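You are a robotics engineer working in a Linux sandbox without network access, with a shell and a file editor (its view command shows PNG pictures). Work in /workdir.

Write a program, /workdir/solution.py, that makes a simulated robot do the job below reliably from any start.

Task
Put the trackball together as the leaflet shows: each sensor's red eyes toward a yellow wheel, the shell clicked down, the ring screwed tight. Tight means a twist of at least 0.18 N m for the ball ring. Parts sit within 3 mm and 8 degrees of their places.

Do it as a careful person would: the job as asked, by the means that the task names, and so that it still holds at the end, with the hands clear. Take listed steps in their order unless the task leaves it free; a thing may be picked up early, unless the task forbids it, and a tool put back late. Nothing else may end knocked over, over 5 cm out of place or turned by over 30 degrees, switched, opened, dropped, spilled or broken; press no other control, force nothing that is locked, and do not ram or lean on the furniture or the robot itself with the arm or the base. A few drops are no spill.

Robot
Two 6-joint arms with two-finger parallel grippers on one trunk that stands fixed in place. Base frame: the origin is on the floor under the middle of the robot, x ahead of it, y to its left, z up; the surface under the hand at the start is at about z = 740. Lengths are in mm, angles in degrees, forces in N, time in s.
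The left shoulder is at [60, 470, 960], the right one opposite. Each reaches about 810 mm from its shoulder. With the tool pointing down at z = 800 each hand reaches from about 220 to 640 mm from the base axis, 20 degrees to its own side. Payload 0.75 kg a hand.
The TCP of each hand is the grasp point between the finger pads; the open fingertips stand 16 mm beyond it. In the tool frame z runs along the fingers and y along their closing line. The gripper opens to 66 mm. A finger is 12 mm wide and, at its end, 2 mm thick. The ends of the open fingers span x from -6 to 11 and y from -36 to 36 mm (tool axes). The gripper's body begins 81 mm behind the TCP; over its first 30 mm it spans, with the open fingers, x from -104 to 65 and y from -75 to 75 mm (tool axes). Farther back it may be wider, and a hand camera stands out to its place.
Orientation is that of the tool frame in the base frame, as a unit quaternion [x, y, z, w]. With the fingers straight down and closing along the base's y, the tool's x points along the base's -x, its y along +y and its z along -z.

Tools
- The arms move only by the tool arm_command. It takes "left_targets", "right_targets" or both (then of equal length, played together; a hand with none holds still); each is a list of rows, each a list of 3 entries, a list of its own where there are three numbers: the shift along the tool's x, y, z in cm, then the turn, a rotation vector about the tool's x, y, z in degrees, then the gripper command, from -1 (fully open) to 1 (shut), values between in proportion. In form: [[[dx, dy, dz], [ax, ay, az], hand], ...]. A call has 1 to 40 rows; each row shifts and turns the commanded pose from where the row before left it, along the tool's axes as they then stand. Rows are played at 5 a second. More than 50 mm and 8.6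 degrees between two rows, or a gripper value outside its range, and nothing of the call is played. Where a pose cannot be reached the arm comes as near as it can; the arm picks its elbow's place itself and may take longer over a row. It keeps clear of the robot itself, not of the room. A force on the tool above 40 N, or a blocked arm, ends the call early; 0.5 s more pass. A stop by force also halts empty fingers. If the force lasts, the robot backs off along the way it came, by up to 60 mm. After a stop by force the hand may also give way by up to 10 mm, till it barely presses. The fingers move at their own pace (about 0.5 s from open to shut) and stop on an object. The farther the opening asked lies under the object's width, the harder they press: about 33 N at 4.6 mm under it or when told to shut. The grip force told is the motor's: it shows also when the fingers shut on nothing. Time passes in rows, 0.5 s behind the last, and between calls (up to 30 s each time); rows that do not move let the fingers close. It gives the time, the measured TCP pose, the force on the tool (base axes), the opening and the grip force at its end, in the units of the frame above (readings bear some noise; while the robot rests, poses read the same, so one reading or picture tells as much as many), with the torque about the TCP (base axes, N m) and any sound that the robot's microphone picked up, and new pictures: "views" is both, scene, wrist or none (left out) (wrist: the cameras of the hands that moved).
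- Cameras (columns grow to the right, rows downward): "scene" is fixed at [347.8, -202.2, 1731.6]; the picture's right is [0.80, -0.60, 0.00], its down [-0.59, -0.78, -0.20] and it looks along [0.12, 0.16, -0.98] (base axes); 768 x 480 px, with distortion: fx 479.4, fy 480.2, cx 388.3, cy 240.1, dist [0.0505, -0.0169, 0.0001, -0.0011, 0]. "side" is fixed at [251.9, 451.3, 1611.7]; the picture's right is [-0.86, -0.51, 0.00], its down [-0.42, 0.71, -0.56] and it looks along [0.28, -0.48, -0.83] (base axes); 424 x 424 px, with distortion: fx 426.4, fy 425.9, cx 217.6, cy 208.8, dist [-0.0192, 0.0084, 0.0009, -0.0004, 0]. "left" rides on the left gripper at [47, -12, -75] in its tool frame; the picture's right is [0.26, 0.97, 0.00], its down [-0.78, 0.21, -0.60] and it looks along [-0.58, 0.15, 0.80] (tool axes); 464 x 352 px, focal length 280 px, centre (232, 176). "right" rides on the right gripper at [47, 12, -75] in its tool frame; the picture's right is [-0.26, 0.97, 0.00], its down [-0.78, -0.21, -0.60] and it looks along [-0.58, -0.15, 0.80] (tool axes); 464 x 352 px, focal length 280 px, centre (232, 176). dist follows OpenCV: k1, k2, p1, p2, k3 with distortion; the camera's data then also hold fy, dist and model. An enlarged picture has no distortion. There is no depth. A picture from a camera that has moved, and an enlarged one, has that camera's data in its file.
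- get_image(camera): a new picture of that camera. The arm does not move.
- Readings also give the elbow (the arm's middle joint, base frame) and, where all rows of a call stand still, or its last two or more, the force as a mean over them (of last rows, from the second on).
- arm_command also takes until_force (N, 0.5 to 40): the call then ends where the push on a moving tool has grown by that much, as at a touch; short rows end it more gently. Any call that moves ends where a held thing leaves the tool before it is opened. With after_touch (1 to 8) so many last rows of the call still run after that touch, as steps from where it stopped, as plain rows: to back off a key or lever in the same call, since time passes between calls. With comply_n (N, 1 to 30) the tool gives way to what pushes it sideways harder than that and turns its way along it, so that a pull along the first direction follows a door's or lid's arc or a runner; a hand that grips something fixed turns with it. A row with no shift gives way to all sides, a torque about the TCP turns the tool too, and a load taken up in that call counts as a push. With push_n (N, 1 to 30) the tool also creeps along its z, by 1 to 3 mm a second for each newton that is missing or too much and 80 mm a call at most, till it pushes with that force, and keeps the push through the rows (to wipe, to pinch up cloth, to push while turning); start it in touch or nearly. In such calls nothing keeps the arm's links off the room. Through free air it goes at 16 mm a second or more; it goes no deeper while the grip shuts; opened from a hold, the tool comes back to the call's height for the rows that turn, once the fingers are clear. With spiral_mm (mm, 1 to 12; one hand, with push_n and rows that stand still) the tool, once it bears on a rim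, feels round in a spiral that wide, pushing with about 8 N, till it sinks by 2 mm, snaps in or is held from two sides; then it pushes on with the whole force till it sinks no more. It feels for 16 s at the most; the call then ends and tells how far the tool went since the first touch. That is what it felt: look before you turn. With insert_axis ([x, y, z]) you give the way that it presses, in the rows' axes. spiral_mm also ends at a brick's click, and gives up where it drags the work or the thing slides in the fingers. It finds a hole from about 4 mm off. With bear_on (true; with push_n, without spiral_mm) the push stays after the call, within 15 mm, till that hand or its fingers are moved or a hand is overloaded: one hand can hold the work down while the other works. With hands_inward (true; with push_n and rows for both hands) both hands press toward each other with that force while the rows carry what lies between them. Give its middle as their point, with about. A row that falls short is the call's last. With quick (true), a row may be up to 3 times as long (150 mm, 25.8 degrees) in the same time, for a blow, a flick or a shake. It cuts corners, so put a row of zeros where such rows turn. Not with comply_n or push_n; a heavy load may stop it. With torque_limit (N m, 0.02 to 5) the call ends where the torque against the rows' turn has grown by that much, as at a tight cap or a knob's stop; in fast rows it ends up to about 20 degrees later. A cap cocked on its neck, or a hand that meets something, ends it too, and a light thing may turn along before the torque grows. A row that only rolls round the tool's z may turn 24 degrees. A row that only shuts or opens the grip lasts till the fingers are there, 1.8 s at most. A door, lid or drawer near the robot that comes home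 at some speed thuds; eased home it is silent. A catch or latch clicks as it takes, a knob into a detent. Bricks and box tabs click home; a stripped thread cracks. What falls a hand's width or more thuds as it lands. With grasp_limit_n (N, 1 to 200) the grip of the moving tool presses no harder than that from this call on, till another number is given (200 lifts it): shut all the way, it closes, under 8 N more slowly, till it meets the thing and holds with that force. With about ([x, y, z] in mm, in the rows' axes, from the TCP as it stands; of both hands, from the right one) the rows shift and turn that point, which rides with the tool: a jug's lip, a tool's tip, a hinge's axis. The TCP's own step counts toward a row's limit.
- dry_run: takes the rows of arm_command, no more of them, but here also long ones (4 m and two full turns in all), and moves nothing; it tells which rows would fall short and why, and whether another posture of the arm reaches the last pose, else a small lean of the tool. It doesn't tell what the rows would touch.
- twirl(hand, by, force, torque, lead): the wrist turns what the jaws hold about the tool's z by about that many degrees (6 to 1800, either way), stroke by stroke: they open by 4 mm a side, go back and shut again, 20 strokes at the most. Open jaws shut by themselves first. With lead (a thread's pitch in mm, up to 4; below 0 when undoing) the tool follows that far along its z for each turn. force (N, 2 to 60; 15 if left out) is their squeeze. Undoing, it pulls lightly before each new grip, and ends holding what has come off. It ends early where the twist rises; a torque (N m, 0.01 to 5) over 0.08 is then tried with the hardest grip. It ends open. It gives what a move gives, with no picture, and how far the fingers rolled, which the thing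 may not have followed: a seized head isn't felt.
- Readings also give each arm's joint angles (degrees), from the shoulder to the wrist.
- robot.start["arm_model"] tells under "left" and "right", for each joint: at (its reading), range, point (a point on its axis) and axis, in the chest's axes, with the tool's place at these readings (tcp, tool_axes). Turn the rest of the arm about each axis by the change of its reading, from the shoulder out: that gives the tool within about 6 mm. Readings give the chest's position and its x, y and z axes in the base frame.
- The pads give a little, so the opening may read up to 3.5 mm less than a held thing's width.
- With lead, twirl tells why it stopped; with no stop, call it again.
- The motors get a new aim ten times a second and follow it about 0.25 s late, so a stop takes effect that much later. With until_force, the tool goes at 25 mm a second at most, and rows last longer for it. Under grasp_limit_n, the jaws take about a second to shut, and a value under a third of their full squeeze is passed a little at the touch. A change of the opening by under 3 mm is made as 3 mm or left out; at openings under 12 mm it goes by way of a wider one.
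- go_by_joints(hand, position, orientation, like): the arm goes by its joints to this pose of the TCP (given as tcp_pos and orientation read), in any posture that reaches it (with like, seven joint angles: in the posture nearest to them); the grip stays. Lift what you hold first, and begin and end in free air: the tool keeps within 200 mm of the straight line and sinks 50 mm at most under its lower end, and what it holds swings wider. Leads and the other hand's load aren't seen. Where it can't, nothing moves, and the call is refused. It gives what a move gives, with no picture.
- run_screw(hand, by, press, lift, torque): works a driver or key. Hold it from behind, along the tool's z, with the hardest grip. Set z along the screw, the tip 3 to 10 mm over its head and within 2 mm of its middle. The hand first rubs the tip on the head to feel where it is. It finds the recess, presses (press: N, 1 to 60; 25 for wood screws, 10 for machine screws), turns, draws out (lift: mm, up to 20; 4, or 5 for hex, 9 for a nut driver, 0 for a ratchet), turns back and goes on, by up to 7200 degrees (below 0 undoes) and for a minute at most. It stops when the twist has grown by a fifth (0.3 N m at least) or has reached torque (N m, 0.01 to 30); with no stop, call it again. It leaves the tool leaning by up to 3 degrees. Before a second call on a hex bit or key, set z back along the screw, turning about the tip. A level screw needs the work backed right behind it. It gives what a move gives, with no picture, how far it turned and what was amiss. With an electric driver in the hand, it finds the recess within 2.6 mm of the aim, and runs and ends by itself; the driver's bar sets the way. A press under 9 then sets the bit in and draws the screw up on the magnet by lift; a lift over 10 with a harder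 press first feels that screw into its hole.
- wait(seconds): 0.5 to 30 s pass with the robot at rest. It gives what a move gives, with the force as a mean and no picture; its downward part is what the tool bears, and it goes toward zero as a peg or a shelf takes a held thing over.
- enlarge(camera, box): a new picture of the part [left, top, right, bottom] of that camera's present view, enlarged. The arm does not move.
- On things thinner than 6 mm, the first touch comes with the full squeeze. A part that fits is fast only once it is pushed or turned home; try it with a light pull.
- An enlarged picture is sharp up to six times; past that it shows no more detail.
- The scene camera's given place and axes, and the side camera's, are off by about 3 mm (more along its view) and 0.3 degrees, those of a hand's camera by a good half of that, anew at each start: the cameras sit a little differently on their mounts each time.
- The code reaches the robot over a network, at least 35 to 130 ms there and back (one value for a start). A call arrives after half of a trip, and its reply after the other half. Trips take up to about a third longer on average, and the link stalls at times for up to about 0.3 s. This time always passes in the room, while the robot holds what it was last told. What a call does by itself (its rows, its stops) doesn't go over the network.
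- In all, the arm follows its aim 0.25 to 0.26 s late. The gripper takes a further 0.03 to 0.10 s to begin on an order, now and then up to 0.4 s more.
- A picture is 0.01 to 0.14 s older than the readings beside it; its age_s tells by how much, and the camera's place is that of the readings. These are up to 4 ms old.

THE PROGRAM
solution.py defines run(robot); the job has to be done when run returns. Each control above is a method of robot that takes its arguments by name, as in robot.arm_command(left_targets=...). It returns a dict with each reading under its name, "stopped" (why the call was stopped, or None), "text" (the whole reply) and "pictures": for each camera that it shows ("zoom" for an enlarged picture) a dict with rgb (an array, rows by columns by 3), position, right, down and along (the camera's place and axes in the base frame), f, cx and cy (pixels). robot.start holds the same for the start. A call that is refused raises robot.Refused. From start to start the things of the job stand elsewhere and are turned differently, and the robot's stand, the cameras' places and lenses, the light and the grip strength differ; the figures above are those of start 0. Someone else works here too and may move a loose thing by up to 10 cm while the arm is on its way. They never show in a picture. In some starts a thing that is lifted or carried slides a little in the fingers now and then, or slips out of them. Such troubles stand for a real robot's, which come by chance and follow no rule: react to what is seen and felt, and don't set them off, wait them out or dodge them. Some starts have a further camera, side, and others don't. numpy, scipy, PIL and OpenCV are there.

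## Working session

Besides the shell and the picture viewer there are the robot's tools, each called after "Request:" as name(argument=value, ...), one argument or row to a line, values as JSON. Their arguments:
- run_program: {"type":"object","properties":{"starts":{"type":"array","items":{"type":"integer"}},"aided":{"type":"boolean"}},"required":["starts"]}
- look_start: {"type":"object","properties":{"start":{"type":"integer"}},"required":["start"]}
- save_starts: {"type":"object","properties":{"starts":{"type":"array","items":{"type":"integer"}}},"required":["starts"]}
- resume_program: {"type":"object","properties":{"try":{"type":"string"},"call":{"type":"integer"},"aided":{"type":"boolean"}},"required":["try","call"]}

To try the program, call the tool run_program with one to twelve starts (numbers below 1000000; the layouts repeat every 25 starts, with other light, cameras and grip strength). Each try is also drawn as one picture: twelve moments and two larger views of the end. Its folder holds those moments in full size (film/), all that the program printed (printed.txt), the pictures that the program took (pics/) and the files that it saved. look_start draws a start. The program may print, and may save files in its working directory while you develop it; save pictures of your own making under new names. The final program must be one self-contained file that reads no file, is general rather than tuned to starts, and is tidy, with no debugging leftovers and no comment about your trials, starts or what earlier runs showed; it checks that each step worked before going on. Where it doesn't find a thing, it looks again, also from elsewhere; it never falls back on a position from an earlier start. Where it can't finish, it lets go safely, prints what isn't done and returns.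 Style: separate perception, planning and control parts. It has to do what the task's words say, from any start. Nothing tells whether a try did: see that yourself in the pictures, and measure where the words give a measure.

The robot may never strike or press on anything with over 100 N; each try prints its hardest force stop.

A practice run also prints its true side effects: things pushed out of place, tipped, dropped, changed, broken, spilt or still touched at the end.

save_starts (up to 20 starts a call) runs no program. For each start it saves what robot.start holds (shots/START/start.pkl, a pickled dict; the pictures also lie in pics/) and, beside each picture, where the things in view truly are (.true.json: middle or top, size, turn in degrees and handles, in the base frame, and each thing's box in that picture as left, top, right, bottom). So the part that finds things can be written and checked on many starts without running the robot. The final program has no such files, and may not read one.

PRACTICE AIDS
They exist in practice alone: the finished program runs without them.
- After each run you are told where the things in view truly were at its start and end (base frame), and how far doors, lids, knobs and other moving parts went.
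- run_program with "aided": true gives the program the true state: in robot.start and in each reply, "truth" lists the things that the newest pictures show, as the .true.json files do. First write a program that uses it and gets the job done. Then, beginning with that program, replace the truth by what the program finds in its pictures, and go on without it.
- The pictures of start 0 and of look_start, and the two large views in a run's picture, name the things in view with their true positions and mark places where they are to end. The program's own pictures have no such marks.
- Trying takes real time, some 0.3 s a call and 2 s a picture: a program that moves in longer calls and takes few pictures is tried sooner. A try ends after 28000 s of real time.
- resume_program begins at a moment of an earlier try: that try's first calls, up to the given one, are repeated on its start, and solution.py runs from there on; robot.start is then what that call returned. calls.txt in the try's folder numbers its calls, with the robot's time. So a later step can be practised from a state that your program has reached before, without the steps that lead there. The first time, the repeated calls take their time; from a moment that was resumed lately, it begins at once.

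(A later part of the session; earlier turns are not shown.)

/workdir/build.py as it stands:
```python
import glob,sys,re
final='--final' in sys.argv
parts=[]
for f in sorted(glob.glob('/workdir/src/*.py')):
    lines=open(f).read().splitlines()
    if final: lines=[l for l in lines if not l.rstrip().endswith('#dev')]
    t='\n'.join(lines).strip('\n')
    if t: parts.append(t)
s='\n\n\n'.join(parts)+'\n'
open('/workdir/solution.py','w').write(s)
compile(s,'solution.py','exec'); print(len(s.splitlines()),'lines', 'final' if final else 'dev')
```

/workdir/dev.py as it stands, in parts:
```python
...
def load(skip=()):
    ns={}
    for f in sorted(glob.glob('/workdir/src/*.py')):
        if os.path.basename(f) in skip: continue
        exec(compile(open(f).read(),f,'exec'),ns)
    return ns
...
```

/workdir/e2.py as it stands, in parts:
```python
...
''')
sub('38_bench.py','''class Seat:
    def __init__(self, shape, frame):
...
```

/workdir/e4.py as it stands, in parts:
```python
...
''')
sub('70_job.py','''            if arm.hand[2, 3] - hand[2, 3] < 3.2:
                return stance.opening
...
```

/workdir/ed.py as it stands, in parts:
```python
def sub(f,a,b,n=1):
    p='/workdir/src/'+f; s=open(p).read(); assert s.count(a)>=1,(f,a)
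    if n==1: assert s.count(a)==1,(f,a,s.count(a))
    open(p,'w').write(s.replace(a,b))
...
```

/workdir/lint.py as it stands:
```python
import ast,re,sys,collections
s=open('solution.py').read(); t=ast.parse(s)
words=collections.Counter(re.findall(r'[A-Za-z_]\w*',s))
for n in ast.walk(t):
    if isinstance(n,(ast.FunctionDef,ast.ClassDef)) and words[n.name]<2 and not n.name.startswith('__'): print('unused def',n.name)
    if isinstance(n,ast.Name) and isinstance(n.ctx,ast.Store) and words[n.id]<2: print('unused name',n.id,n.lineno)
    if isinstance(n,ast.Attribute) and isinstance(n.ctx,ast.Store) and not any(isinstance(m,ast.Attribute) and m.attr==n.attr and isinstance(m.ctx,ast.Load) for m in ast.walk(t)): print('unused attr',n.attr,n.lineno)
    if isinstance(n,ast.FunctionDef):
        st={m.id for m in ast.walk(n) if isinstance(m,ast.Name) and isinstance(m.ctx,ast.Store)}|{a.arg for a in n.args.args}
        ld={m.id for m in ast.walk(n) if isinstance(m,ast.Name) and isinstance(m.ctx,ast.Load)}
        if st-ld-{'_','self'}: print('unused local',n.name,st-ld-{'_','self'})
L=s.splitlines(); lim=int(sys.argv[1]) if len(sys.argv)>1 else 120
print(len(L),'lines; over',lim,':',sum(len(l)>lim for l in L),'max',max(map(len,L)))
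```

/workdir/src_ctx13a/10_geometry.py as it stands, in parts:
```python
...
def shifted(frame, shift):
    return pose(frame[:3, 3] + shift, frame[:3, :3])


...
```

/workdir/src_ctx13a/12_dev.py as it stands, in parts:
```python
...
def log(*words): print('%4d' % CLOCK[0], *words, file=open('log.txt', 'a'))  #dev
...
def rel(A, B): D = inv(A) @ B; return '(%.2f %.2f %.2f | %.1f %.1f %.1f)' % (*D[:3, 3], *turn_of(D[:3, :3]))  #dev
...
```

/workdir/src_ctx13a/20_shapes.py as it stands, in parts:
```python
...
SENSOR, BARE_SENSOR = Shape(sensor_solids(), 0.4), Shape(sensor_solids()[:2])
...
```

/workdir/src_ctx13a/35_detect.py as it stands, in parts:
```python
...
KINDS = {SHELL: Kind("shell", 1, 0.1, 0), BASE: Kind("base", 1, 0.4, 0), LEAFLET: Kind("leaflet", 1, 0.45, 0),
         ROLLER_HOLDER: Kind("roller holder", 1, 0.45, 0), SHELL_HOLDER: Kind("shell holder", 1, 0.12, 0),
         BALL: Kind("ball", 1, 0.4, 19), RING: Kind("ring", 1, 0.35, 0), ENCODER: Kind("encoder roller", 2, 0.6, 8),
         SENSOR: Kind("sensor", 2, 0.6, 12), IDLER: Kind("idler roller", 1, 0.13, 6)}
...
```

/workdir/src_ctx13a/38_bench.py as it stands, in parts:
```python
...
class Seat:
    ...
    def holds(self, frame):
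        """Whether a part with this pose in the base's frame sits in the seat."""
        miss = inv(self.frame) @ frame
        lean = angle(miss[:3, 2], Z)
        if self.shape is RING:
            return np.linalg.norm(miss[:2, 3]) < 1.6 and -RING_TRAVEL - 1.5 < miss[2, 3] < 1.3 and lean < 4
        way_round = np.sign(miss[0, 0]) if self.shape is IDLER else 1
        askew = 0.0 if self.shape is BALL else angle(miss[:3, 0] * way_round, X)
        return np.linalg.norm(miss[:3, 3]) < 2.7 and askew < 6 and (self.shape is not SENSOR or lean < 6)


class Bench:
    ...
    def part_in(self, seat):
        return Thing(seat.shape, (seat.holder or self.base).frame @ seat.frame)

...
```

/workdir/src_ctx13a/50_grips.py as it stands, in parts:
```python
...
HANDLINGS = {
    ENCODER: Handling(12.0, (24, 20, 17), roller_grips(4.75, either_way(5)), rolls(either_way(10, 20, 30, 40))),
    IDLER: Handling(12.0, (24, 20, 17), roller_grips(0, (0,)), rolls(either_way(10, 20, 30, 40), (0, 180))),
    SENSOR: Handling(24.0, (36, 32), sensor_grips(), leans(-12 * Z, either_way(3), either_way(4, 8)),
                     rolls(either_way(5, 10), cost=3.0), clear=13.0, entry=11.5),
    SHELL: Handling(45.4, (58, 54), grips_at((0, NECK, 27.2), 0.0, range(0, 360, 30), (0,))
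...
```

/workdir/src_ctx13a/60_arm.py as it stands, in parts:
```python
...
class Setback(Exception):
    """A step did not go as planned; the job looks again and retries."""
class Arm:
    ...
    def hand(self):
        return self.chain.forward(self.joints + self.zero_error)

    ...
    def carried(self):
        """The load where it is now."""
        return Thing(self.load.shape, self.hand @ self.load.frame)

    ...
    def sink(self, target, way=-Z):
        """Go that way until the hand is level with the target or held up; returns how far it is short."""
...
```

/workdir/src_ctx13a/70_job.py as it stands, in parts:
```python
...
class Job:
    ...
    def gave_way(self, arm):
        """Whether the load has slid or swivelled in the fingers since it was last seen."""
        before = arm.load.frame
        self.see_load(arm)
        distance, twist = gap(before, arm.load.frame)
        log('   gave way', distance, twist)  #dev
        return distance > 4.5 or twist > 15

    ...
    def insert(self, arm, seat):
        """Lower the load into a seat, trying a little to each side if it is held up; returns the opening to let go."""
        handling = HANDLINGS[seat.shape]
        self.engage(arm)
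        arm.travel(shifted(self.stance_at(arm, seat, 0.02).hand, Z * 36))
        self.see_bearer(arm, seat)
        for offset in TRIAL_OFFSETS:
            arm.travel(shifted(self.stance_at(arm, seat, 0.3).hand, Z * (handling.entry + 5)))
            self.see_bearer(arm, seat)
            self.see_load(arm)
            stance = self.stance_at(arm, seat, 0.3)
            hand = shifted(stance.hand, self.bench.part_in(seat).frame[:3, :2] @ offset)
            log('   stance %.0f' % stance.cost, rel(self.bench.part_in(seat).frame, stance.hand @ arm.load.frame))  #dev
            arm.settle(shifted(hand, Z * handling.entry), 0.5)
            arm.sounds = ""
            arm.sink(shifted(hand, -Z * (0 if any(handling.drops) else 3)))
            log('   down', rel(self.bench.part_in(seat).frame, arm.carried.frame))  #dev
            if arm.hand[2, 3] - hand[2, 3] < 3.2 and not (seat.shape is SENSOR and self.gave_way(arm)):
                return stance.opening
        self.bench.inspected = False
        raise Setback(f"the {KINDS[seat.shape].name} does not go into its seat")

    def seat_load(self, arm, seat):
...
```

```bash
cd /workdir && python - <<'E'
from ed import *
sub('70_job.py','''            arm.sink(shifted(hand, -Z * (0 if any(handling.drops) else 3)))
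            log('   down', rel(self.bench.part_in(seat).frame, arm.carried.frame))  #dev
            if arm.hand[2, 3] - hand[2, 3] < 3.2 and not (seat.shape is SENSOR and self.gave_way(arm)):
                return stance.opening
        self.bench.inspected = False
        raise Setback(f"the {KINDS[seat.shape].name} does not go into its seat")
''','''            if self.goes_in(arm, hand):
                return stance.opening
        self.bench.inspected = False
        raise Setback(f"the {KINDS[seat.shape].name} does not go into its seat")

    def goes_in(self, arm, hand):
        """Whether the load can be lowered until the hand is there; a sensor that sticks halfway gets a second push."""
        shape = arm.load.shape
        bottom = shifted(hand, -Z * (0 if any(HANDLINGS[shape].drops) else 3))
        arm.sink(bottom)
        if shape is SENSOR and 2.5 < arm.hand[2, 3] - hand[2, 3] < 5.4:
            log('   second push', arm.hand[2, 3] - hand[2, 3])  #dev
            arm.sink(bottom)
        log('   down', rel(hand @ arm.load.frame, arm.carried.frame))  #dev
        return arm.hand[2, 3] - hand[2, 3] < 3.2 and not (shape is SENSOR and self.gave_way(arm))
''')
sub('38_bench.py','miss[2, 3] < 1.3 and lean < 4','miss[2, 3] < 1.8 and lean < 4')
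E
grep -n "RING_TRAVEL\|RING_SEAT" src/*.py | head; grep -h "see.* ring r4\|see.* ring r12" runs/054*/log.txt | head -60
```

```text
src/20_shapes.py:68:RING_SEAT = pose((0, NECK, 38))
src/20_shapes.py:69:RING_TRAVEL = 3.0
src/38_bench.py:15:            return np.linalg.norm(miss[:2, 3]) < 1.6 and -RING_TRAVEL - 1.5 < miss[2, 3] < 1.8 and lean < 4
src/38_bench.py:29:        self.shell, self.ball, self.ring = Seat(SHELL, SHELL_SEAT), Seat(BALL, BALL_SEAT), Seat(RING, RING_SEAT)
src/70_job.py:466:            if tight and height < RING_SEAT[2, 3] - RING_TRAVEL + 1.3:
 648   see#87 ring r4 s0.85 l0.87 /1 n204 (0.52 -0.29 0.30 | -0.6 0.1 0.2)
 650   see#89 ring r4 s0.82 l0.87 /1 n204 (0.39 -0.23 0.29 | -0.3 0.0 1.2)
 706   see#91 ring r4 s0.89 l0.88 /1 n213 (-0.29 -0.07 -1.21 | -0.1 0.4 0.7)
 755   see#93 ring r4 s0.81 l0.86 /1 n194 (0.13 -0.40 -2.28 | -0.7 -0.2 0.9)
 834   see#98 ring r4 s0.83 l0.88 /1 n194 (-0.65 -0.82 0.66 | -0.1 -1.3 -0.3)
 837   see#100 ring r4 s0.82 l0.87 /1 n193 (-0.37 -0.23 0.24 | -0.3 -0.2 0.6)
 885   see#102 ring r4 s0.86 l0.89 /1 n194 (-0.27 -0.07 -1.19 | -0.3 0.9 2.3)
 927   see#104 ring r4 s0.76 l0.87 /1 n186 (0.02 -0.53 -2.53 | -0.7 -0.3 0.1)
 591   see#83 ring r4 s0.79 l0.90 /1 n189 (-0.16 0.32 0.45 | 0.5 0.5 0.4)
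 599   see#85 ring r4 s0.81 l0.88 /1 n201 (0.14 0.43 0.57 | 0.3 -0.1 0.2)
 652   see#87 ring r4 s0.87 l0.88 /1 n208 (0.43 -0.01 -1.11 | 0.1 -0.8 0.7)
 699   see#89 ring r4 s0.82 l0.88 /1 n199 (-0.12 0.69 -2.48 | 0.5 0.2 2.3)
 730   see#89 ring r4 s0.80 l0.87 /1 n195 (0.39 -0.58 0.41 | 0.1 1.1 1.6)
 732   see#91 ring r4 s0.81 l0.86 /1 n195 (-0.08 -0.43 -0.26 | 0.2 -0.1 -1.7)
 781   see#93 ring r4 s0.87 l0.89 /1 n207 (-0.26 -0.05 -1.63 | 0.2 0.2 0.0)
 829   see#95 ring r4 s0.78 l0.86 /1 n200 (-0.14 -0.21 -2.71 | -0.5 0.6 0.8)
 568   see#82 ring r4 s0.79 l0.88 /1 n193 (0.16 0.21 0.18 | 0.3 -0.4 0.3)
 570   see#84 ring r4 s0.80 l0.87 /1 n190 (-0.02 0.02 -0.07 | 0.0 -0.3 0.3)
 625   see#86 ring r4 s0.86 l0.89 /1 n218 (-0.09 -0.78 -1.12 | -0.2 -0.8 -1.4)
 671   see#88 ring r4 s0.77 l0.87 /1 n190 (0.29 0.40 -2.72 | 0.5 -0.8 2.0)
 582   see#84 ring r4 s0.79 l0.87 /1 n190 (0.31 0.21 -0.13 | -0.8 -0.5 0.3)
 584   see#86 ring r4 s0.84 l0.83 /1 n217 (0.21 -0.25 0.26 | -0.2 0.1 -0.2)
 634   see#88 ring r4 s0.86 l0.85 /1 n201 (-0.26 -0.06 -1.32 | -0.1 0.1 -0.3)
 677   see#90 ring r4 s0.83 l0.79 /1 n204 (0.14 -0.31 -2.55 | -1.0 -0.0 1.7)
1008   see#107 ring r4 s0.85 l0.87 /1 n200 (-0.51 0.40 0.43 | 0.3 0.1 0.4)
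1022   see#109 ring r4 s0.88 l0.85 /1 n205 (-0.74 0.61 0.68 | 0.1 0.2 0.3)
1068   see#111 ring r4 s0.82 l0.82 /1 n199 (0.10 -0.69 -1.12 | 0.4 0.1 0.1)
1110   see#113 ring r4 s0.83 l0.86 /1 n197 (0.33 -0.14 -2.37 | -0.2 -0.3 -1.4)
 606   see#83 ring r4 s0.83 l0.88 /1 n204 (0.28 0.01 0.31 | -0.2 -0.2 1.2)
 608   see#85 ring r4 s0.88 l0.86 /1 n206 (0.12 -0.30 0.45 | -0.0 -0.4 0.4)
 663   see#87 ring r4 s0.86 l0.87 /1 n205 (0.17 -0.91 -1.00 | 0.2 0.7 0.8)
 711   see#89 ring r4 s0.86 l0.87 /1 n208 (0.41 -0.07 -2.37 | -0.1 -0.4 -2.1)
 596   see#87 ring r4 s0.84 l0.91 /1 n199 (-0.02 -0.23 0.40 | -0.2 -0.2 -0.7)
 605   see#89 ring r4 s0.86 l0.88 /1 n203 (-0.31 -0.33 1.44 | -0.4 -0.0 -0.5)
 605   see#90 ring r12 s0.87 l0.88 /5 n192 (-0.29 -0.35 1.47 | -0.2 -0.5 -118.0)
 630   see#92 ring r4 s0.83 l0.90 /1 n207 (0.22 -0.46 0.59 | -0.4 -0.1 0.4)
 639   see#94 ring r4 s0.86 l0.89 /1 n206 (-0.41 -0.26 0.50 | -0.2 -0.0 -0.0)
 689   see#96 ring r4 s0.88 l0.89 /1 n210 (-0.28 -0.05 -1.24 | -0.1 0.4 0.0)
 738   see#98 ring r4 s0.84 l0.88 /1 n204 (0.14 -0.32 -2.47 | -0.5 -0.3 -0.9)
 851   see#99 ring r4 s0.72 l0.89 /2 n157 (-2.45 6.60 -0.94 | 0.1 -4.4 1.3)
 851   see#100 ring r12 s0.74 l0.90 /5 n166 (-2.40 6.94 -1.47 | 0.4 -5.1 -1.1)
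 923   see#110 ring r4 s0.85 l0.89 /1 n207 (0.15 -0.34 0.18 | -0.8 0.2 0.6)
 925   see#112 ring r4 s0.88 l0.88 /1 n222 (0.30 -0.67 0.45 | 0.2 -0.2 -0.7)
 972   see#114 ring r4 s0.86 l0.87 /1 n201 (0.12 0.11 -1.51 | 0.6 0.3 -2.4)
1022   see#116 ring r4 s0.85 l0.88 /2 n204 (-0.27 0.05 -2.51 | 0.2 0.6 1.3)
 690   see#91 ring r4 s0.77 l0.86 /1 n182 (-0.08 0.07 -0.10 | 0.3 -0.4 0.4)
 692   see#93 ring r4 s0.83 l0.85 /1 n190 (0.01 -0.04 0.01 | 0.6 -0.3 -0.7)
 750   see#95 ring r4 s0.81 l0.87 /1 n192 (0.22 -0.23 -1.28 | 0.1 -1.1 -0.2)
 795   see#97 ring r4 s0.77 l0.86 /1 n177 (-0.11 0.61 -2.81 | 0.4 -0.2 1.1)
 556   see#81 ring r4 s0.86 l0.90 /1 n214 (-0.10 0.12 0.17 | -0.5 -0.6 0.0)
 565   see#83 ring r4 s0.84 l0.87 /1 n203 (0.06 -0.23 0.36 | -0.2 -0.3 0.7)
 608   see#85 ring r4 s0.87 l0.89 /1 n206 (0.24 -0.88 -1.28 | 0.1 0.6 -0.5)
 646   see#87 ring r4 s0.83 l0.89 /2 n190 (0.34 -0.04 -2.61 | 0.2 -0.4 2.0)
```

```bash
cd /workdir && cp -r src src_ctx14a && python build.py --final && python lint.py; awk 'length>120' solution.py | wc -l; wc -l solution.py; grep -n "log(\|#dev\|pickle\|open(" solution.py; cp solution.py solution_055_final.py
```

```text
2300 lines final
unused local onward {'limit'}
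2300 lines; over 120 : 0 max 120
0
2300 solution.py
368:        self.log = cv2.GaussianBlur(np.log(self.rgb.astype(np.float32) + DARK_LEVEL), (0, 0), 0.8)
432:        step = np.log(c1 + DARK_LEVEL) - np.log(c0 + DARK_LEVEL)
644:    log = np.log(np.asarray(colours, float) + DARK_LEVEL)
701:            tile = np.log(sample(view.rgb, pixels).astype(np.float32) + DARK_LEVEL)
```

Request:
run_program(
  starts=[300,301,302,303,304,305,306,307,308,309,310,311],
)

```text
start 300: the program ran to its end; ended at 806 s after 478 calls; force stops 0; side effects: none; picture: runs/055_start300/film.png
truly, at the start (base frame, mm): trackball base middle [450.0, 11.0, 752.0], turned 162.0 degrees; encoder roller middle [482.0, 123.0, 748.0], turned 6.0 degrees; sensor board middle [552.0, 168.0, 762.0], turned -90.0 degrees; encoder roller middle [488.0, 211.0, 758.0], turned -23.0 degrees; sensor board middle [478.0, 168.0, 762.0], turned -90.0 degrees; idler roller middle [505.0, 353.0, 746.0], turned -20.0 degrees; tracker ball middle [557.0, -292.0, 773.0], turned -93.0 degrees; trackball shell middle [521.0, -173.0, 766.0], turned -93.0 degrees; ball ring middle [490.0, -312.0, 755.0], turned 76.0 degrees; shell holder middle [525.0, -218.0, 754.0], turned -93.0 degrees; roller holder middle [520.0, 220.0, 754.0], turned -90.0 degrees
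truly, at the end (base frame, mm): trackball base middle [305.0, 45.0, 752.0], turned 169.0 degrees; encoder roller middle [283.0, 50.0, 760.0], turned -101.0 degrees; sensor board middle [290.0, 79.0, 760.0], turned -101.0 degrees; encoder roller middle [312.0, 8.0, 760.0], turned 169.0 degrees; sensor board middle [341.0, 3.0, 760.0], turned 169.0 degrees; idler roller middle [321.0, 46.0, 760.0], turned -56.0 degrees; tracker ball middle [303.0, 33.0, 771.0], turned -78.0 degrees; trackball shell middle [305.0, 45.0, 764.0], turned 169.0 degrees; ball ring middle [303.0, 33.0, 780.0], turned -100.0 degrees
Setback: the grip on the encoder roller failed.
The trackball is assembled.

start 301: the program ran to its end; ended at 842 s after 502 calls; force stops 0; side effects: none; picture: runs/055_start301/film.png
truly, at the start (base frame, mm): trackball base middle [494.0, 50.0, 752.0], turned -100.0 degrees; encoder roller middle [515.0, 258.0, 763.0], turned -90.0 degrees; sensor board middle [502.0, 168.0, 762.0], turned -90.0 degrees; encoder roller middle [373.0, 187.0, 748.0], turned 88.0 degrees; sensor board middle [428.0, 168.0, 762.0], turned -90.0 degrees; idler roller middle [375.0, 277.0, 746.0], turned 96.0 degrees; tracker ball middle [534.0, -254.0, 769.0], turned -131.0 degrees; trackball shell middle [403.0, -99.0, 765.0], turned -80.0 degrees; ball ring middle [384.0, -208.0, 755.0], turned 18.0 degrees; roller holder middle [470.0, 220.0, 754.0], turned -90.0 degrees; shell holder middle [458.0, -160.0, 754.0], turned -80.0 degrees
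truly, at the end (base frame, mm): trackball base middle [289.0, 35.0, 752.0], turned -96.0 degrees; encoder roller middle [325.0, 45.0, 760.0], turned -96.0 degrees; sensor board middle [328.0, 74.0, 760.0], turned -96.0 degrees; encoder roller middle [287.0, 13.0, 760.0], turned -6.0 degrees; sensor board middle [256.0, 16.0, 760.0], turned -6.0 degrees; idler roller middle [287.0, 51.0, 760.0], turned 39.0 degrees; tracker ball middle [301.0, 34.0, 771.0], turned -140.0 degrees; trackball shell middle [289.0, 35.0, 764.0], turned -96.0 degrees; ball ring middle [301.0, 34.0, 780.0], turned -163.0 degrees; shell holder middle [458.0, -160.0, 754.0], turned -80.0 degrees; roller holder middle [470.0, 219.0, 754.0], turned -90.0 degrees
Setback: the grip on the idler roller failed.
The trackball is assembled.

start 302: the program ran to its end; ended at 785 s after 510 calls; force stops 0; side effects: none; picture: runs/055_start302/film.png
truly, at the start (base frame, mm): trackball base middle [468.0, 28.0, 752.0], turned -87.0 degrees; encoder roller middle [540.0, 254.0, 763.0], turned -93.0 degrees; sensor board middle [522.0, 164.0, 762.0], turned -93.0 degrees; encoder roller middle [495.0, 336.0, 748.0], turned -159.0 degrees; sensor board middle [448.0, 168.0, 762.0], turned -93.0 degrees; idler roller middle [475.0, 248.0, 756.0], turned 146.0 degrees; tracker ball middle [556.0, -272.0, 773.0], turned -90.0 degrees; trackball shell middle [485.0, -136.0, 766.0], turned -26.0 degrees; ball ring middle [485.0, -305.0, 755.0], turned -141.0 degrees; shell holder middle [520.0, -200.0, 754.0], turned -90.0 degrees; roller holder middle [493.0, 218.0, 754.0], turned -93.0 degrees
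truly, at the end (base frame, mm): trackball base middle [289.0, 25.0, 752.0], turned -82.0 degrees; encoder roller middle [291.0, 3.0, 760.0], turned 8.0 degrees; sensor board middle [262.0, -2.0, 760.0], turned 8.0 degrees; encoder roller middle [321.0, 42.0, 760.0], turned -82.0 degrees; sensor board middle [317.0, 72.0, 760.0], turned -82.0 degrees; idler roller middle [283.0, 40.0, 760.0], turned 53.0 degrees; tracker ball middle [301.0, 27.0, 771.0], turned -82.0 degrees; trackball shell middle [289.0, 25.0, 764.0], turned -82.0 degrees; ball ring middle [301.0, 27.0, 780.0], turned 47.0 degrees; roller holder middle [492.0, 218.0, 754.0], turned -93.0 degrees
Setback: the idler roller is not where it was.
The trackball is assembled.

start 303: the program ran to its end; ended at 747 s after 454 calls; force stops 0; side effects: none; picture: runs/055_start303/film.png
truly, at the start (base frame, mm): trackball base middle [503.0, 30.0, 752.0], turned -94.0 degrees; encoder roller middle [587.0, 295.0, 756.0], turned -114.0 degrees; sensor board middle [552.0, 168.0, 762.0], turned -90.0 degrees; encoder roller middle [446.0, 139.0, 757.0], turned -174.0 degrees; sensor board middle [478.0, 167.0, 762.0], turned -90.0 degrees; idler roller middle [566.0, 122.0, 749.0], turned -67.0 degrees; tracker ball middle [570.0, -276.0, 773.0], turned -64.0 degrees; trackball shell middle [490.0, -140.0, 766.0], turned 42.0 degrees; ball ring middle [425.0, -292.0, 753.0], turned 111.0 degrees; roller holder middle [520.0, 220.0, 754.0], turned -90.0 degrees; shell holder middle [515.0, -205.0, 754.0], turned -95.0 degrees
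truly, at the end (base frame, mm): trackball base middle [285.0, 22.0, 752.0], turned -94.0 degrees; encoder roller middle [283.0, -1.0, 760.0], turned -4.0 degrees; sensor board middle [253.0, 2.0, 760.0], turned -4.0 degrees; encoder roller middle [321.0, 32.0, 760.0], turned -94.0 degrees; sensor board middle [323.0, 62.0, 760.0], turned -94.0 degrees; idler roller middle [283.0, 38.0, 760.0], turned -139.0 degrees; tracker ball middle [297.0, 21.0, 771.0], turned -67.0 degrees; trackball shell middle [285.0, 22.0, 764.0], turned -94.0 degrees; ball ring middle [297.0, 21.0, 780.0], turned -84.0 degrees
The trackball is assembled.

start 304: the program ran to its end; ended at 717 s after 466 calls; force stops 0; side effects: none; picture: runs/055_start304/film.png
truly, at the start (base frame, mm): trackball base middle [496.0, -30.0, 752.0], turned -99.0 degrees; encoder roller middle [550.0, 197.0, 758.0], turned 80.0 degrees; sensor board middle [552.0, 118.0, 762.0], turned -90.0 degrees; encoder roller middle [425.0, 209.0, 752.0], turned 134.0 degrees; sensor board middle [478.0, 118.0, 762.0], turned -90.0 degrees; idler roller middle [466.0, 170.0, 756.0], turned -27.0 degrees; tracker ball middle [478.0, -303.0, 769.0], turned 11.0 degrees; trackball shell middle [512.0, -209.0, 766.0], turned -83.0 degrees; ball ring middle [497.0, -370.0, 754.0], turned -161.0 degrees; roller holder middle [520.0, 170.0, 754.0], turned -90.0 degrees; shell holder middle [524.0, -253.0, 754.0], turned -83.0 degrees
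truly, at the end (base frame, mm): trackball base middle [275.0, 31.0, 752.0], turned -103.0 degrees; encoder roller middle [270.0, 9.0, 760.0], turned -13.0 degrees; sensor board middle [241.0, 16.0, 760.0], turned -13.0 degrees; encoder roller middle [312.0, 36.0, 760.0], turned -103.0 degrees; sensor board middle [319.0, 65.0, 760.0], turned -103.0 degrees; idler roller middle [276.0, 47.0, 760.0], turned 32.0 degrees; tracker ball middle [288.0, 28.0, 771.0], turned 4.0 degrees; trackball shell middle [275.0, 31.0, 764.0], turned -103.0 degrees; ball ring middle [288.0, 28.0, 780.0], turned 32.0 degrees
The trackball is assembled.

start 305: the program ran to its end; ended at 754 s after 481 calls; force stops 0; side effects: none; picture: runs/055_start305/film.png
truly, at the start (base frame, mm): trackball base middle [486.0, 16.0, 752.0], turned 9.0 degrees; encoder roller middle [434.0, 276.0, 752.0], turned -159.0 degrees; sensor board middle [574.0, 159.0, 762.0], turned -84.0 degrees; encoder roller middle [383.0, 174.0, 748.0], turned -38.0 degrees; sensor board middle [500.0, 151.0, 762.0], turned -84.0 degrees; idler roller middle [525.0, 234.0, 756.0], turned 18.0 degrees; tracker ball middle [574.0, -210.0, 769.0], turned 10.0 degrees; trackball shell middle [435.0, -166.0, 766.0], turned 91.0 degrees; ball ring middle [459.0, -274.0, 755.0], turned -155.0 degrees; shell holder middle [531.0, -197.0, 754.0], turned -83.0 degrees; roller holder middle [537.0, 208.0, 754.0], turned -84.0 degrees
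truly, at the end (base frame, mm): trackball base middle [299.0, 7.0, 752.0], turned 13.0 degrees; encoder roller middle [321.0, 12.0, 760.0], turned 103.0 degrees; sensor board middle [328.0, -17.0, 760.0], turned 103.0 degrees; encoder roller middle [279.0, 38.0, 760.0], turned 13.0 degrees; sensor board middle [250.0, 31.0, 760.0], turned 13.0 degrees; idler roller middle [285.0, 0.0, 760.0], turned -32.0 degrees; tracker ball middle [297.0, 20.0, 771.0], turned 16.0 degrees; trackball shell middle [299.0, 7.0, 764.0], turned 13.0 degrees; ball ring middle [297.0, 20.0, 780.0], turned 30.0 degrees
Setback: the shell is not where it was.
The trackball is assembled.

start 306: the program ran to its end; ended at 669 s after 432 calls; force stops 0; side effects: none; picture: runs/055_start306/film.png
truly, at the start (base frame, mm): trackball base middle [459.0, 29.0, 752.0], turned 111.0 degrees; encoder roller middle [572.0, 207.0, 758.0], turned 75.0 degrees; sensor board middle [552.0, 168.0, 762.0], turned -90.0 degrees; encoder roller middle [518.0, 258.0, 763.0], turned -90.0 degrees; sensor board middle [478.0, 168.0, 762.0], turned -90.0 degrees; idler roller middle [422.0, 199.0, 749.0], turned 152.0 degrees; tracker ball middle [536.0, -311.0, 773.0], turned -99.0 degrees; trackball shell middle [463.0, -180.0, 766.0], turned 48.0 degrees; ball ring middle [455.0, -319.0, 755.0], turned 32.0 degrees; shell holder middle [511.0, -234.0, 754.0], turned -99.0 degrees; roller holder middle [520.0, 220.0, 754.0], turned -90.0 degrees
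truly, at the end (base frame, mm): trackball base middle [306.0, 31.0, 752.0], turned 111.0 degrees; encoder roller middle [298.0, 52.0, 760.0], turned -159.0 degrees; sensor board middle [289.0, -22.0, 760.0], turned 111.0 degrees; encoder roller middle [278.0, 6.0, 760.0], turned 111.0 degrees; sensor board middle [326.0, 62.0, 760.0], turned -159.0 degrees; idler roller middle [314.0, 17.0, 760.0], turned 66.0 degrees; tracker ball middle [294.0, 26.0, 771.0], turned -109.0 degrees; trackball shell middle [306.0, 31.0, 764.0], turned 111.0 degrees; ball ring middle [294.0, 26.0, 780.0], turned -134.0 degrees; shell holder middle [511.0, -234.0, 754.0], turned -99.0 degrees
The trackball is assembled.

start 307: the program ran to its end; ended at 1039 s after 622 calls; force stops 0; side effects: none; picture: runs/055_start307/film.png
truly, at the start (base frame, mm): trackball base middle [551.0, -22.0, 752.0], turned -98.0 degrees; encoder roller middle [582.0, 232.0, 758.0], turned 88.0 degrees; sensor board middle [552.0, 118.0, 762.0], turned -90.0 degrees; encoder roller middle [518.0, 208.0, 763.0], turned -90.0 degrees; sensor board middle [478.0, 118.0, 762.0], turned -90.0 degrees; idler roller middle [440.0, 75.0, 751.0], turned 65.0 degrees; tracker ball middle [567.0, -313.0, 773.0], turned -77.0 degrees; trackball shell middle [478.0, -202.0, 766.0], turned 152.0 degrees; ball ring middle [445.0, -354.0, 753.0], turned -5.0 degrees; roller holder middle [520.0, 170.0, 754.0], turned -90.0 degrees; shell holder middle [516.0, -251.0, 754.0], turned -77.0 degrees
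truly, at the end (base frame, mm): trackball base middle [277.0, 28.0, 752.0], turned -102.0 degrees; encoder roller middle [271.0, 6.0, 760.0], turned -12.0 degrees; sensor board middle [242.0, 13.0, 760.0], turned -12.0 degrees; encoder roller middle [314.0, 33.0, 760.0], turned -102.0 degrees; sensor board middle [320.0, 62.0, 760.0], turned -102.0 degrees; idler roller middle [277.0, 44.0, 760.0], turned 33.0 degrees; tracker ball middle [289.0, 25.0, 771.0], turned -89.0 degrees; trackball shell middle [277.0, 28.0, 764.0], turned -103.0 degrees; ball ring middle [289.0, 25.0, 780.0], turned -172.0 degrees
Setback: the grip on the encoder roller failed.
Setback: the grip on the encoder roller failed.
Setback: the grip on the idler roller failed.
Setback: the grip on the idler roller failed.
The trackball is assembled.

start 308: the program ran to its end; ended at 903 s after 582 calls; force stops 0; side effects: none; picture: runs/055_start308/film.png
truly, at the start (base frame, mm): trackball base middle [495.0, -27.0, 752.0], turned 87.0 degrees; encoder roller middle [535.0, 211.0, 763.0], turned -81.0 degrees; sensor board middle [536.0, 120.0, 762.0], turned -81.0 degrees; encoder roller middle [489.0, 204.0, 763.0], turned -81.0 degrees; sensor board middle [463.0, 109.0, 762.0], turned -81.0 degrees; idler roller middle [516.0, 71.0, 749.0], turned -118.0 degrees; tracker ball middle [582.0, -317.0, 773.0], turned -124.0 degrees; trackball shell middle [444.0, -191.0, 765.0], turned 47.0 degrees; ball ring middle [435.0, -367.0, 751.0], turned -40.0 degrees; shell holder middle [520.0, -250.0, 754.0], turned -90.0 degrees; roller holder middle [497.0, 167.0, 754.0], turned -81.0 degrees
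truly, at the end (base frame, mm): trackball base middle [304.0, 28.0, 752.0], turned 83.0 degrees; encoder roller middle [268.0, 19.0, 760.0], turned 83.0 degrees; sensor board middle [338.0, 46.0, 760.0], turned 173.0 degrees; encoder roller middle [308.0, 50.0, 760.0], turned 173.0 degrees; sensor board middle [265.0, -10.0, 760.0], turned 83.0 degrees; idler roller middle [306.0, 12.0, 760.0], turned -142.0 degrees; tracker ball middle [292.0, 29.0, 771.0], turned -134.0 degrees; trackball shell middle [304.0, 28.0, 764.0], turned 83.0 degrees; ball ring middle [292.0, 29.0, 780.0], turned 148.0 degrees; roller holder middle [494.0, 166.0, 754.0], turned -80.0 degrees
Setback: the base is not where it was.
Setback: the grip on the base failed.
Setback: the sensor does not come free.
Setback: the sensor is not where it was.
The trackball is assembled.

start 309: the program ran to its end; ended at 725 s after 465 calls; force stops 0; side effects: none; picture: runs/055_start309/film.png
truly, at the start (base frame, mm): trackball base middle [554.0, 23.0, 752.0], turned -102.0 degrees; encoder roller middle [515.0, 314.0, 752.0], turned 142.0 degrees; sensor board middle [552.0, 170.0, 762.0], turned -86.0 degrees; encoder roller middle [479.0, 240.0, 758.0], turned 117.0 degrees; sensor board middle [479.0, 165.0, 762.0], turned -86.0 degrees; idler roller middle [479.0, 80.0, 746.0], turned -174.0 degrees; tracker ball middle [559.0, -302.0, 769.0], turned 87.0 degrees; trackball shell middle [543.0, -152.0, 766.0], turned -96.0 degrees; ball ring middle [495.0, -261.0, 755.0], turned 84.0 degrees; roller holder middle [517.0, 220.0, 754.0], turned -86.0 degrees; shell holder middle [544.0, -198.0, 754.0], turned -96.0 degrees
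truly, at the end (base frame, mm): trackball base middle [304.0, 26.0, 752.0], turned -101.0 degrees; encoder roller middle [341.0, 31.0, 760.0], turned -101.0 degrees; sensor board middle [347.0, 61.0, 760.0], turned -101.0 degrees; encoder roller middle [300.0, 4.0, 760.0], turned -11.0 degrees; sensor board middle [270.0, 10.0, 760.0], turned -11.0 degrees; idler roller middle [304.0, 42.0, 760.0], turned -146.0 degrees; tracker ball middle [317.0, 23.0, 771.0], turned 102.0 degrees; trackball shell middle [304.0, 26.0, 764.0], turned -102.0 degrees; ball ring middle [317.0, 23.0, 780.0], turned -88.0 degrees
The trackball is assembled.

start 310: the program ran to its end; ended at 1134 s after 650 calls; force stops 0; side effects: none; picture: runs/055_start310/film.png
truly, at the start (base frame, mm): trackball base middle [578.0, 31.0, 752.0], turned -35.0 degrees; encoder roller middle [564.0, 258.0, 758.0], turned 23.0 degrees; sensor board middle [552.0, 167.0, 762.0], turned -90.0 degrees; encoder roller middle [535.0, 338.0, 748.0], turned -164.0 degrees; sensor board middle [478.0, 167.0, 762.0], turned -90.0 degrees; idler roller middle [492.0, 207.0, 756.0], turned -161.0 degrees; tracker ball middle [568.0, -304.0, 772.0], turned 141.0 degrees; trackball shell middle [514.0, -171.0, 766.0], turned -96.0 degrees; ball ring middle [446.0, -317.0, 755.0], turned -155.0 degrees; roller holder middle [520.0, 220.0, 754.0], turned -90.0 degrees; shell holder middle [516.0, -217.0, 754.0], turned -96.0 degrees
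truly, at the end (base frame, mm): trackball base middle [292.0, 18.0, 752.0], turned -21.0 degrees; encoder roller middle [313.0, 10.0, 760.0], turned 69.0 degrees; sensor board middle [302.0, -18.0, 760.0], turned 69.0 degrees; encoder roller middle [292.0, 55.0, 760.0], turned -21.0 degrees; sensor board middle [264.0, 66.0, 760.0], turned -21.0 degrees; idler roller middle [276.0, 21.0, 760.0], turned 114.0 degrees; tracker ball middle [296.0, 30.0, 771.0], turned 154.0 degrees; trackball shell middle [292.0, 18.0, 764.0], turned -21.0 degrees; ball ring middle [296.0, 30.0, 780.0], turned 36.0 degrees
Setback: the left arm was stopped in row 6 (left hand): the held thing left the tool; the commanded pose is now the measured one.
Setback: the grip on the encoder roller failed.
Setback: the grip on the encoder roller failed.
Setback: the grip on the shell failed.
The trackball is assembled.

start 311: the program ran to its end; ended at 1020 s after 616 calls; force stops 0; side effects: none; picture: runs/055_start311/film.png
truly, at the start (base frame, mm): trackball base middle [508.0, 26.0, 752.0], turned -106.0 degrees; encoder roller middle [548.0, 133.0, 748.0], turned 179.0 degrees; sensor board middle [502.0, 171.0, 762.0], turned -87.0 degrees; encoder roller middle [368.0, 129.0, 748.0], turned -58.0 degrees; sensor board middle [428.0, 167.0, 762.0], turned -87.0 degrees; idler roller middle [494.0, 107.0, 746.0], turned 59.0 degrees; tracker ball middle [507.0, -214.0, 769.0], turned -37.0 degrees; trackball shell middle [455.0, -131.0, 766.0], turned 4.0 degrees; ball ring middle [378.0, -276.0, 753.0], turned -33.0 degrees; shell holder middle [470.0, -200.0, 754.0], turned -90.0 degrees; roller holder middle [467.0, 221.0, 754.0], turned -87.0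 degrees
truly, at the end (base frame, mm): trackball base middle [293.0, 28.0, 752.0], turned -106.0 degrees; encoder roller middle [286.0, 7.0, 760.0], turned -16.0 degrees; sensor board middle [338.0, 60.0, 760.0], turned -106.0 degrees; encoder roller middle [330.0, 31.0, 760.0], turned -106.0 degrees; sensor board middle [258.0, 16.0, 760.0], turned -16.0 degrees; idler roller middle [294.0, 44.0, 760.0], turned 29.0 degrees; tracker ball middle [305.0, 25.0, 771.0], turned -9.0 degrees; trackball shell middle [293.0, 28.0, 764.0], turned -106.0 degrees; ball ring middle [305.0, 25.0, 780.0], turned 170.0 degrees; roller holder middle [468.0, 221.0, 754.0], turned -87.0 degrees; shell holder middle [470.0, -200.0, 754.0], turned -90.0 degrees
Setback: the grip on the encoder roller failed.
Setback: the grip on the encoder roller failed.
Setback: the grip on the encoder roller failed.
Setback: the grip on the encoder roller failed.
Setback: the grip on the encoder roller failed.
The trackball is assembled.
```

```bash
cd /workdir && ls runs/055_start311 runs/055_start311/film; cat runs/055_start311/printed.txt; sed -n 1,12p runs/055_start311/calls.txt | cut -c1-220; sed -n 55,75p src/20_shapes.py; cat truths.py | head -30
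```

```text
runs/055_start311:
calls.txt
film
film.png
pics
printed.txt
solution.py

runs/055_start311/film:
00_0s.png
01_44s.png
02_83s.png
03_107s.png
04_161s.png
05_234s.png
06_337s.png
07_466s.png
08_641s.png
09_755s.png
10_882s.png
11_1020s.png
Setback: the grip on the encoder roller failed.
Setback: the grip on the encoder roller failed.
Setback: the grip on the encoder roller failed.
Setback: the grip on the encoder roller failed.
Setback: the grip on the encoder roller failed.
The trackball is assembled.
1 1.4 s arm_command
2 1.4 s get_image
3 2.8 s arm_command
4 2.8 s get_image
5 4.8 s go_by_joints
6 6.1 s arm_command
7 6.2 s get_image
8 7.6 s arm_command
9 7.6 s get_image
10 9.3 s go_by_joints
11 9.4 s enlarge
12 9.4 s enlarge


def placed(solids, frame):
    return [solid.moved(frame) for solid in solids]


# Places in the base's frame: its origin is on the table, the circuit board with the switches lies toward -y.
NECK = 12.5
ENCODER_SEATS = [flat(-13.1, 34.55, 20, 0), flat(21.93, -0.48, 20, 90)]
IDLER_SEAT = flat(-15.6, -2.98, 20, -45)
SENSOR_SEATS = [seat @ pose((-32.62, 0, 0)) for seat in ENCODER_SEATS]
SHELL_SEAT = pose((0, 0, 8))
BALL_SEAT = pose((0, NECK, 31))
RING_SEAT = pose((0, NECK, 38))
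RING_TRAVEL = 3.0

# Places in the roller holder's frame.
SENSOR_STANDS = [pose((50.5, y, 22)) for y in (31.8, -42.5)]


def base_solids():
import json,glob,sys
for s in map(int,sys.argv[1:]):
    print('--',s, [c for c in ('scene','side','left','right') if glob.glob(f'shots/{s}/pics/000_{c}.png')])
    seen=[]
    for c in ('scene','side','left','right'):
        try: t=json.load(open(f'shots/{s}/pics/000_{c}.true.json'))
        except: continue
        for th in t['things']:
            k=(th['name'],tuple(th['centre']))
            if k in seen: continue
            seen.append(k)
            print('  ',th['name'].ljust(16),th['centre'],th['size'],'yaw',th['yaw'],'tilt',th['tilt'],th['foot_top_z'],{a:b for a,b in th.items() if a not in('name','centre','size','yaw','tilt','foot_top_z','box')})
```

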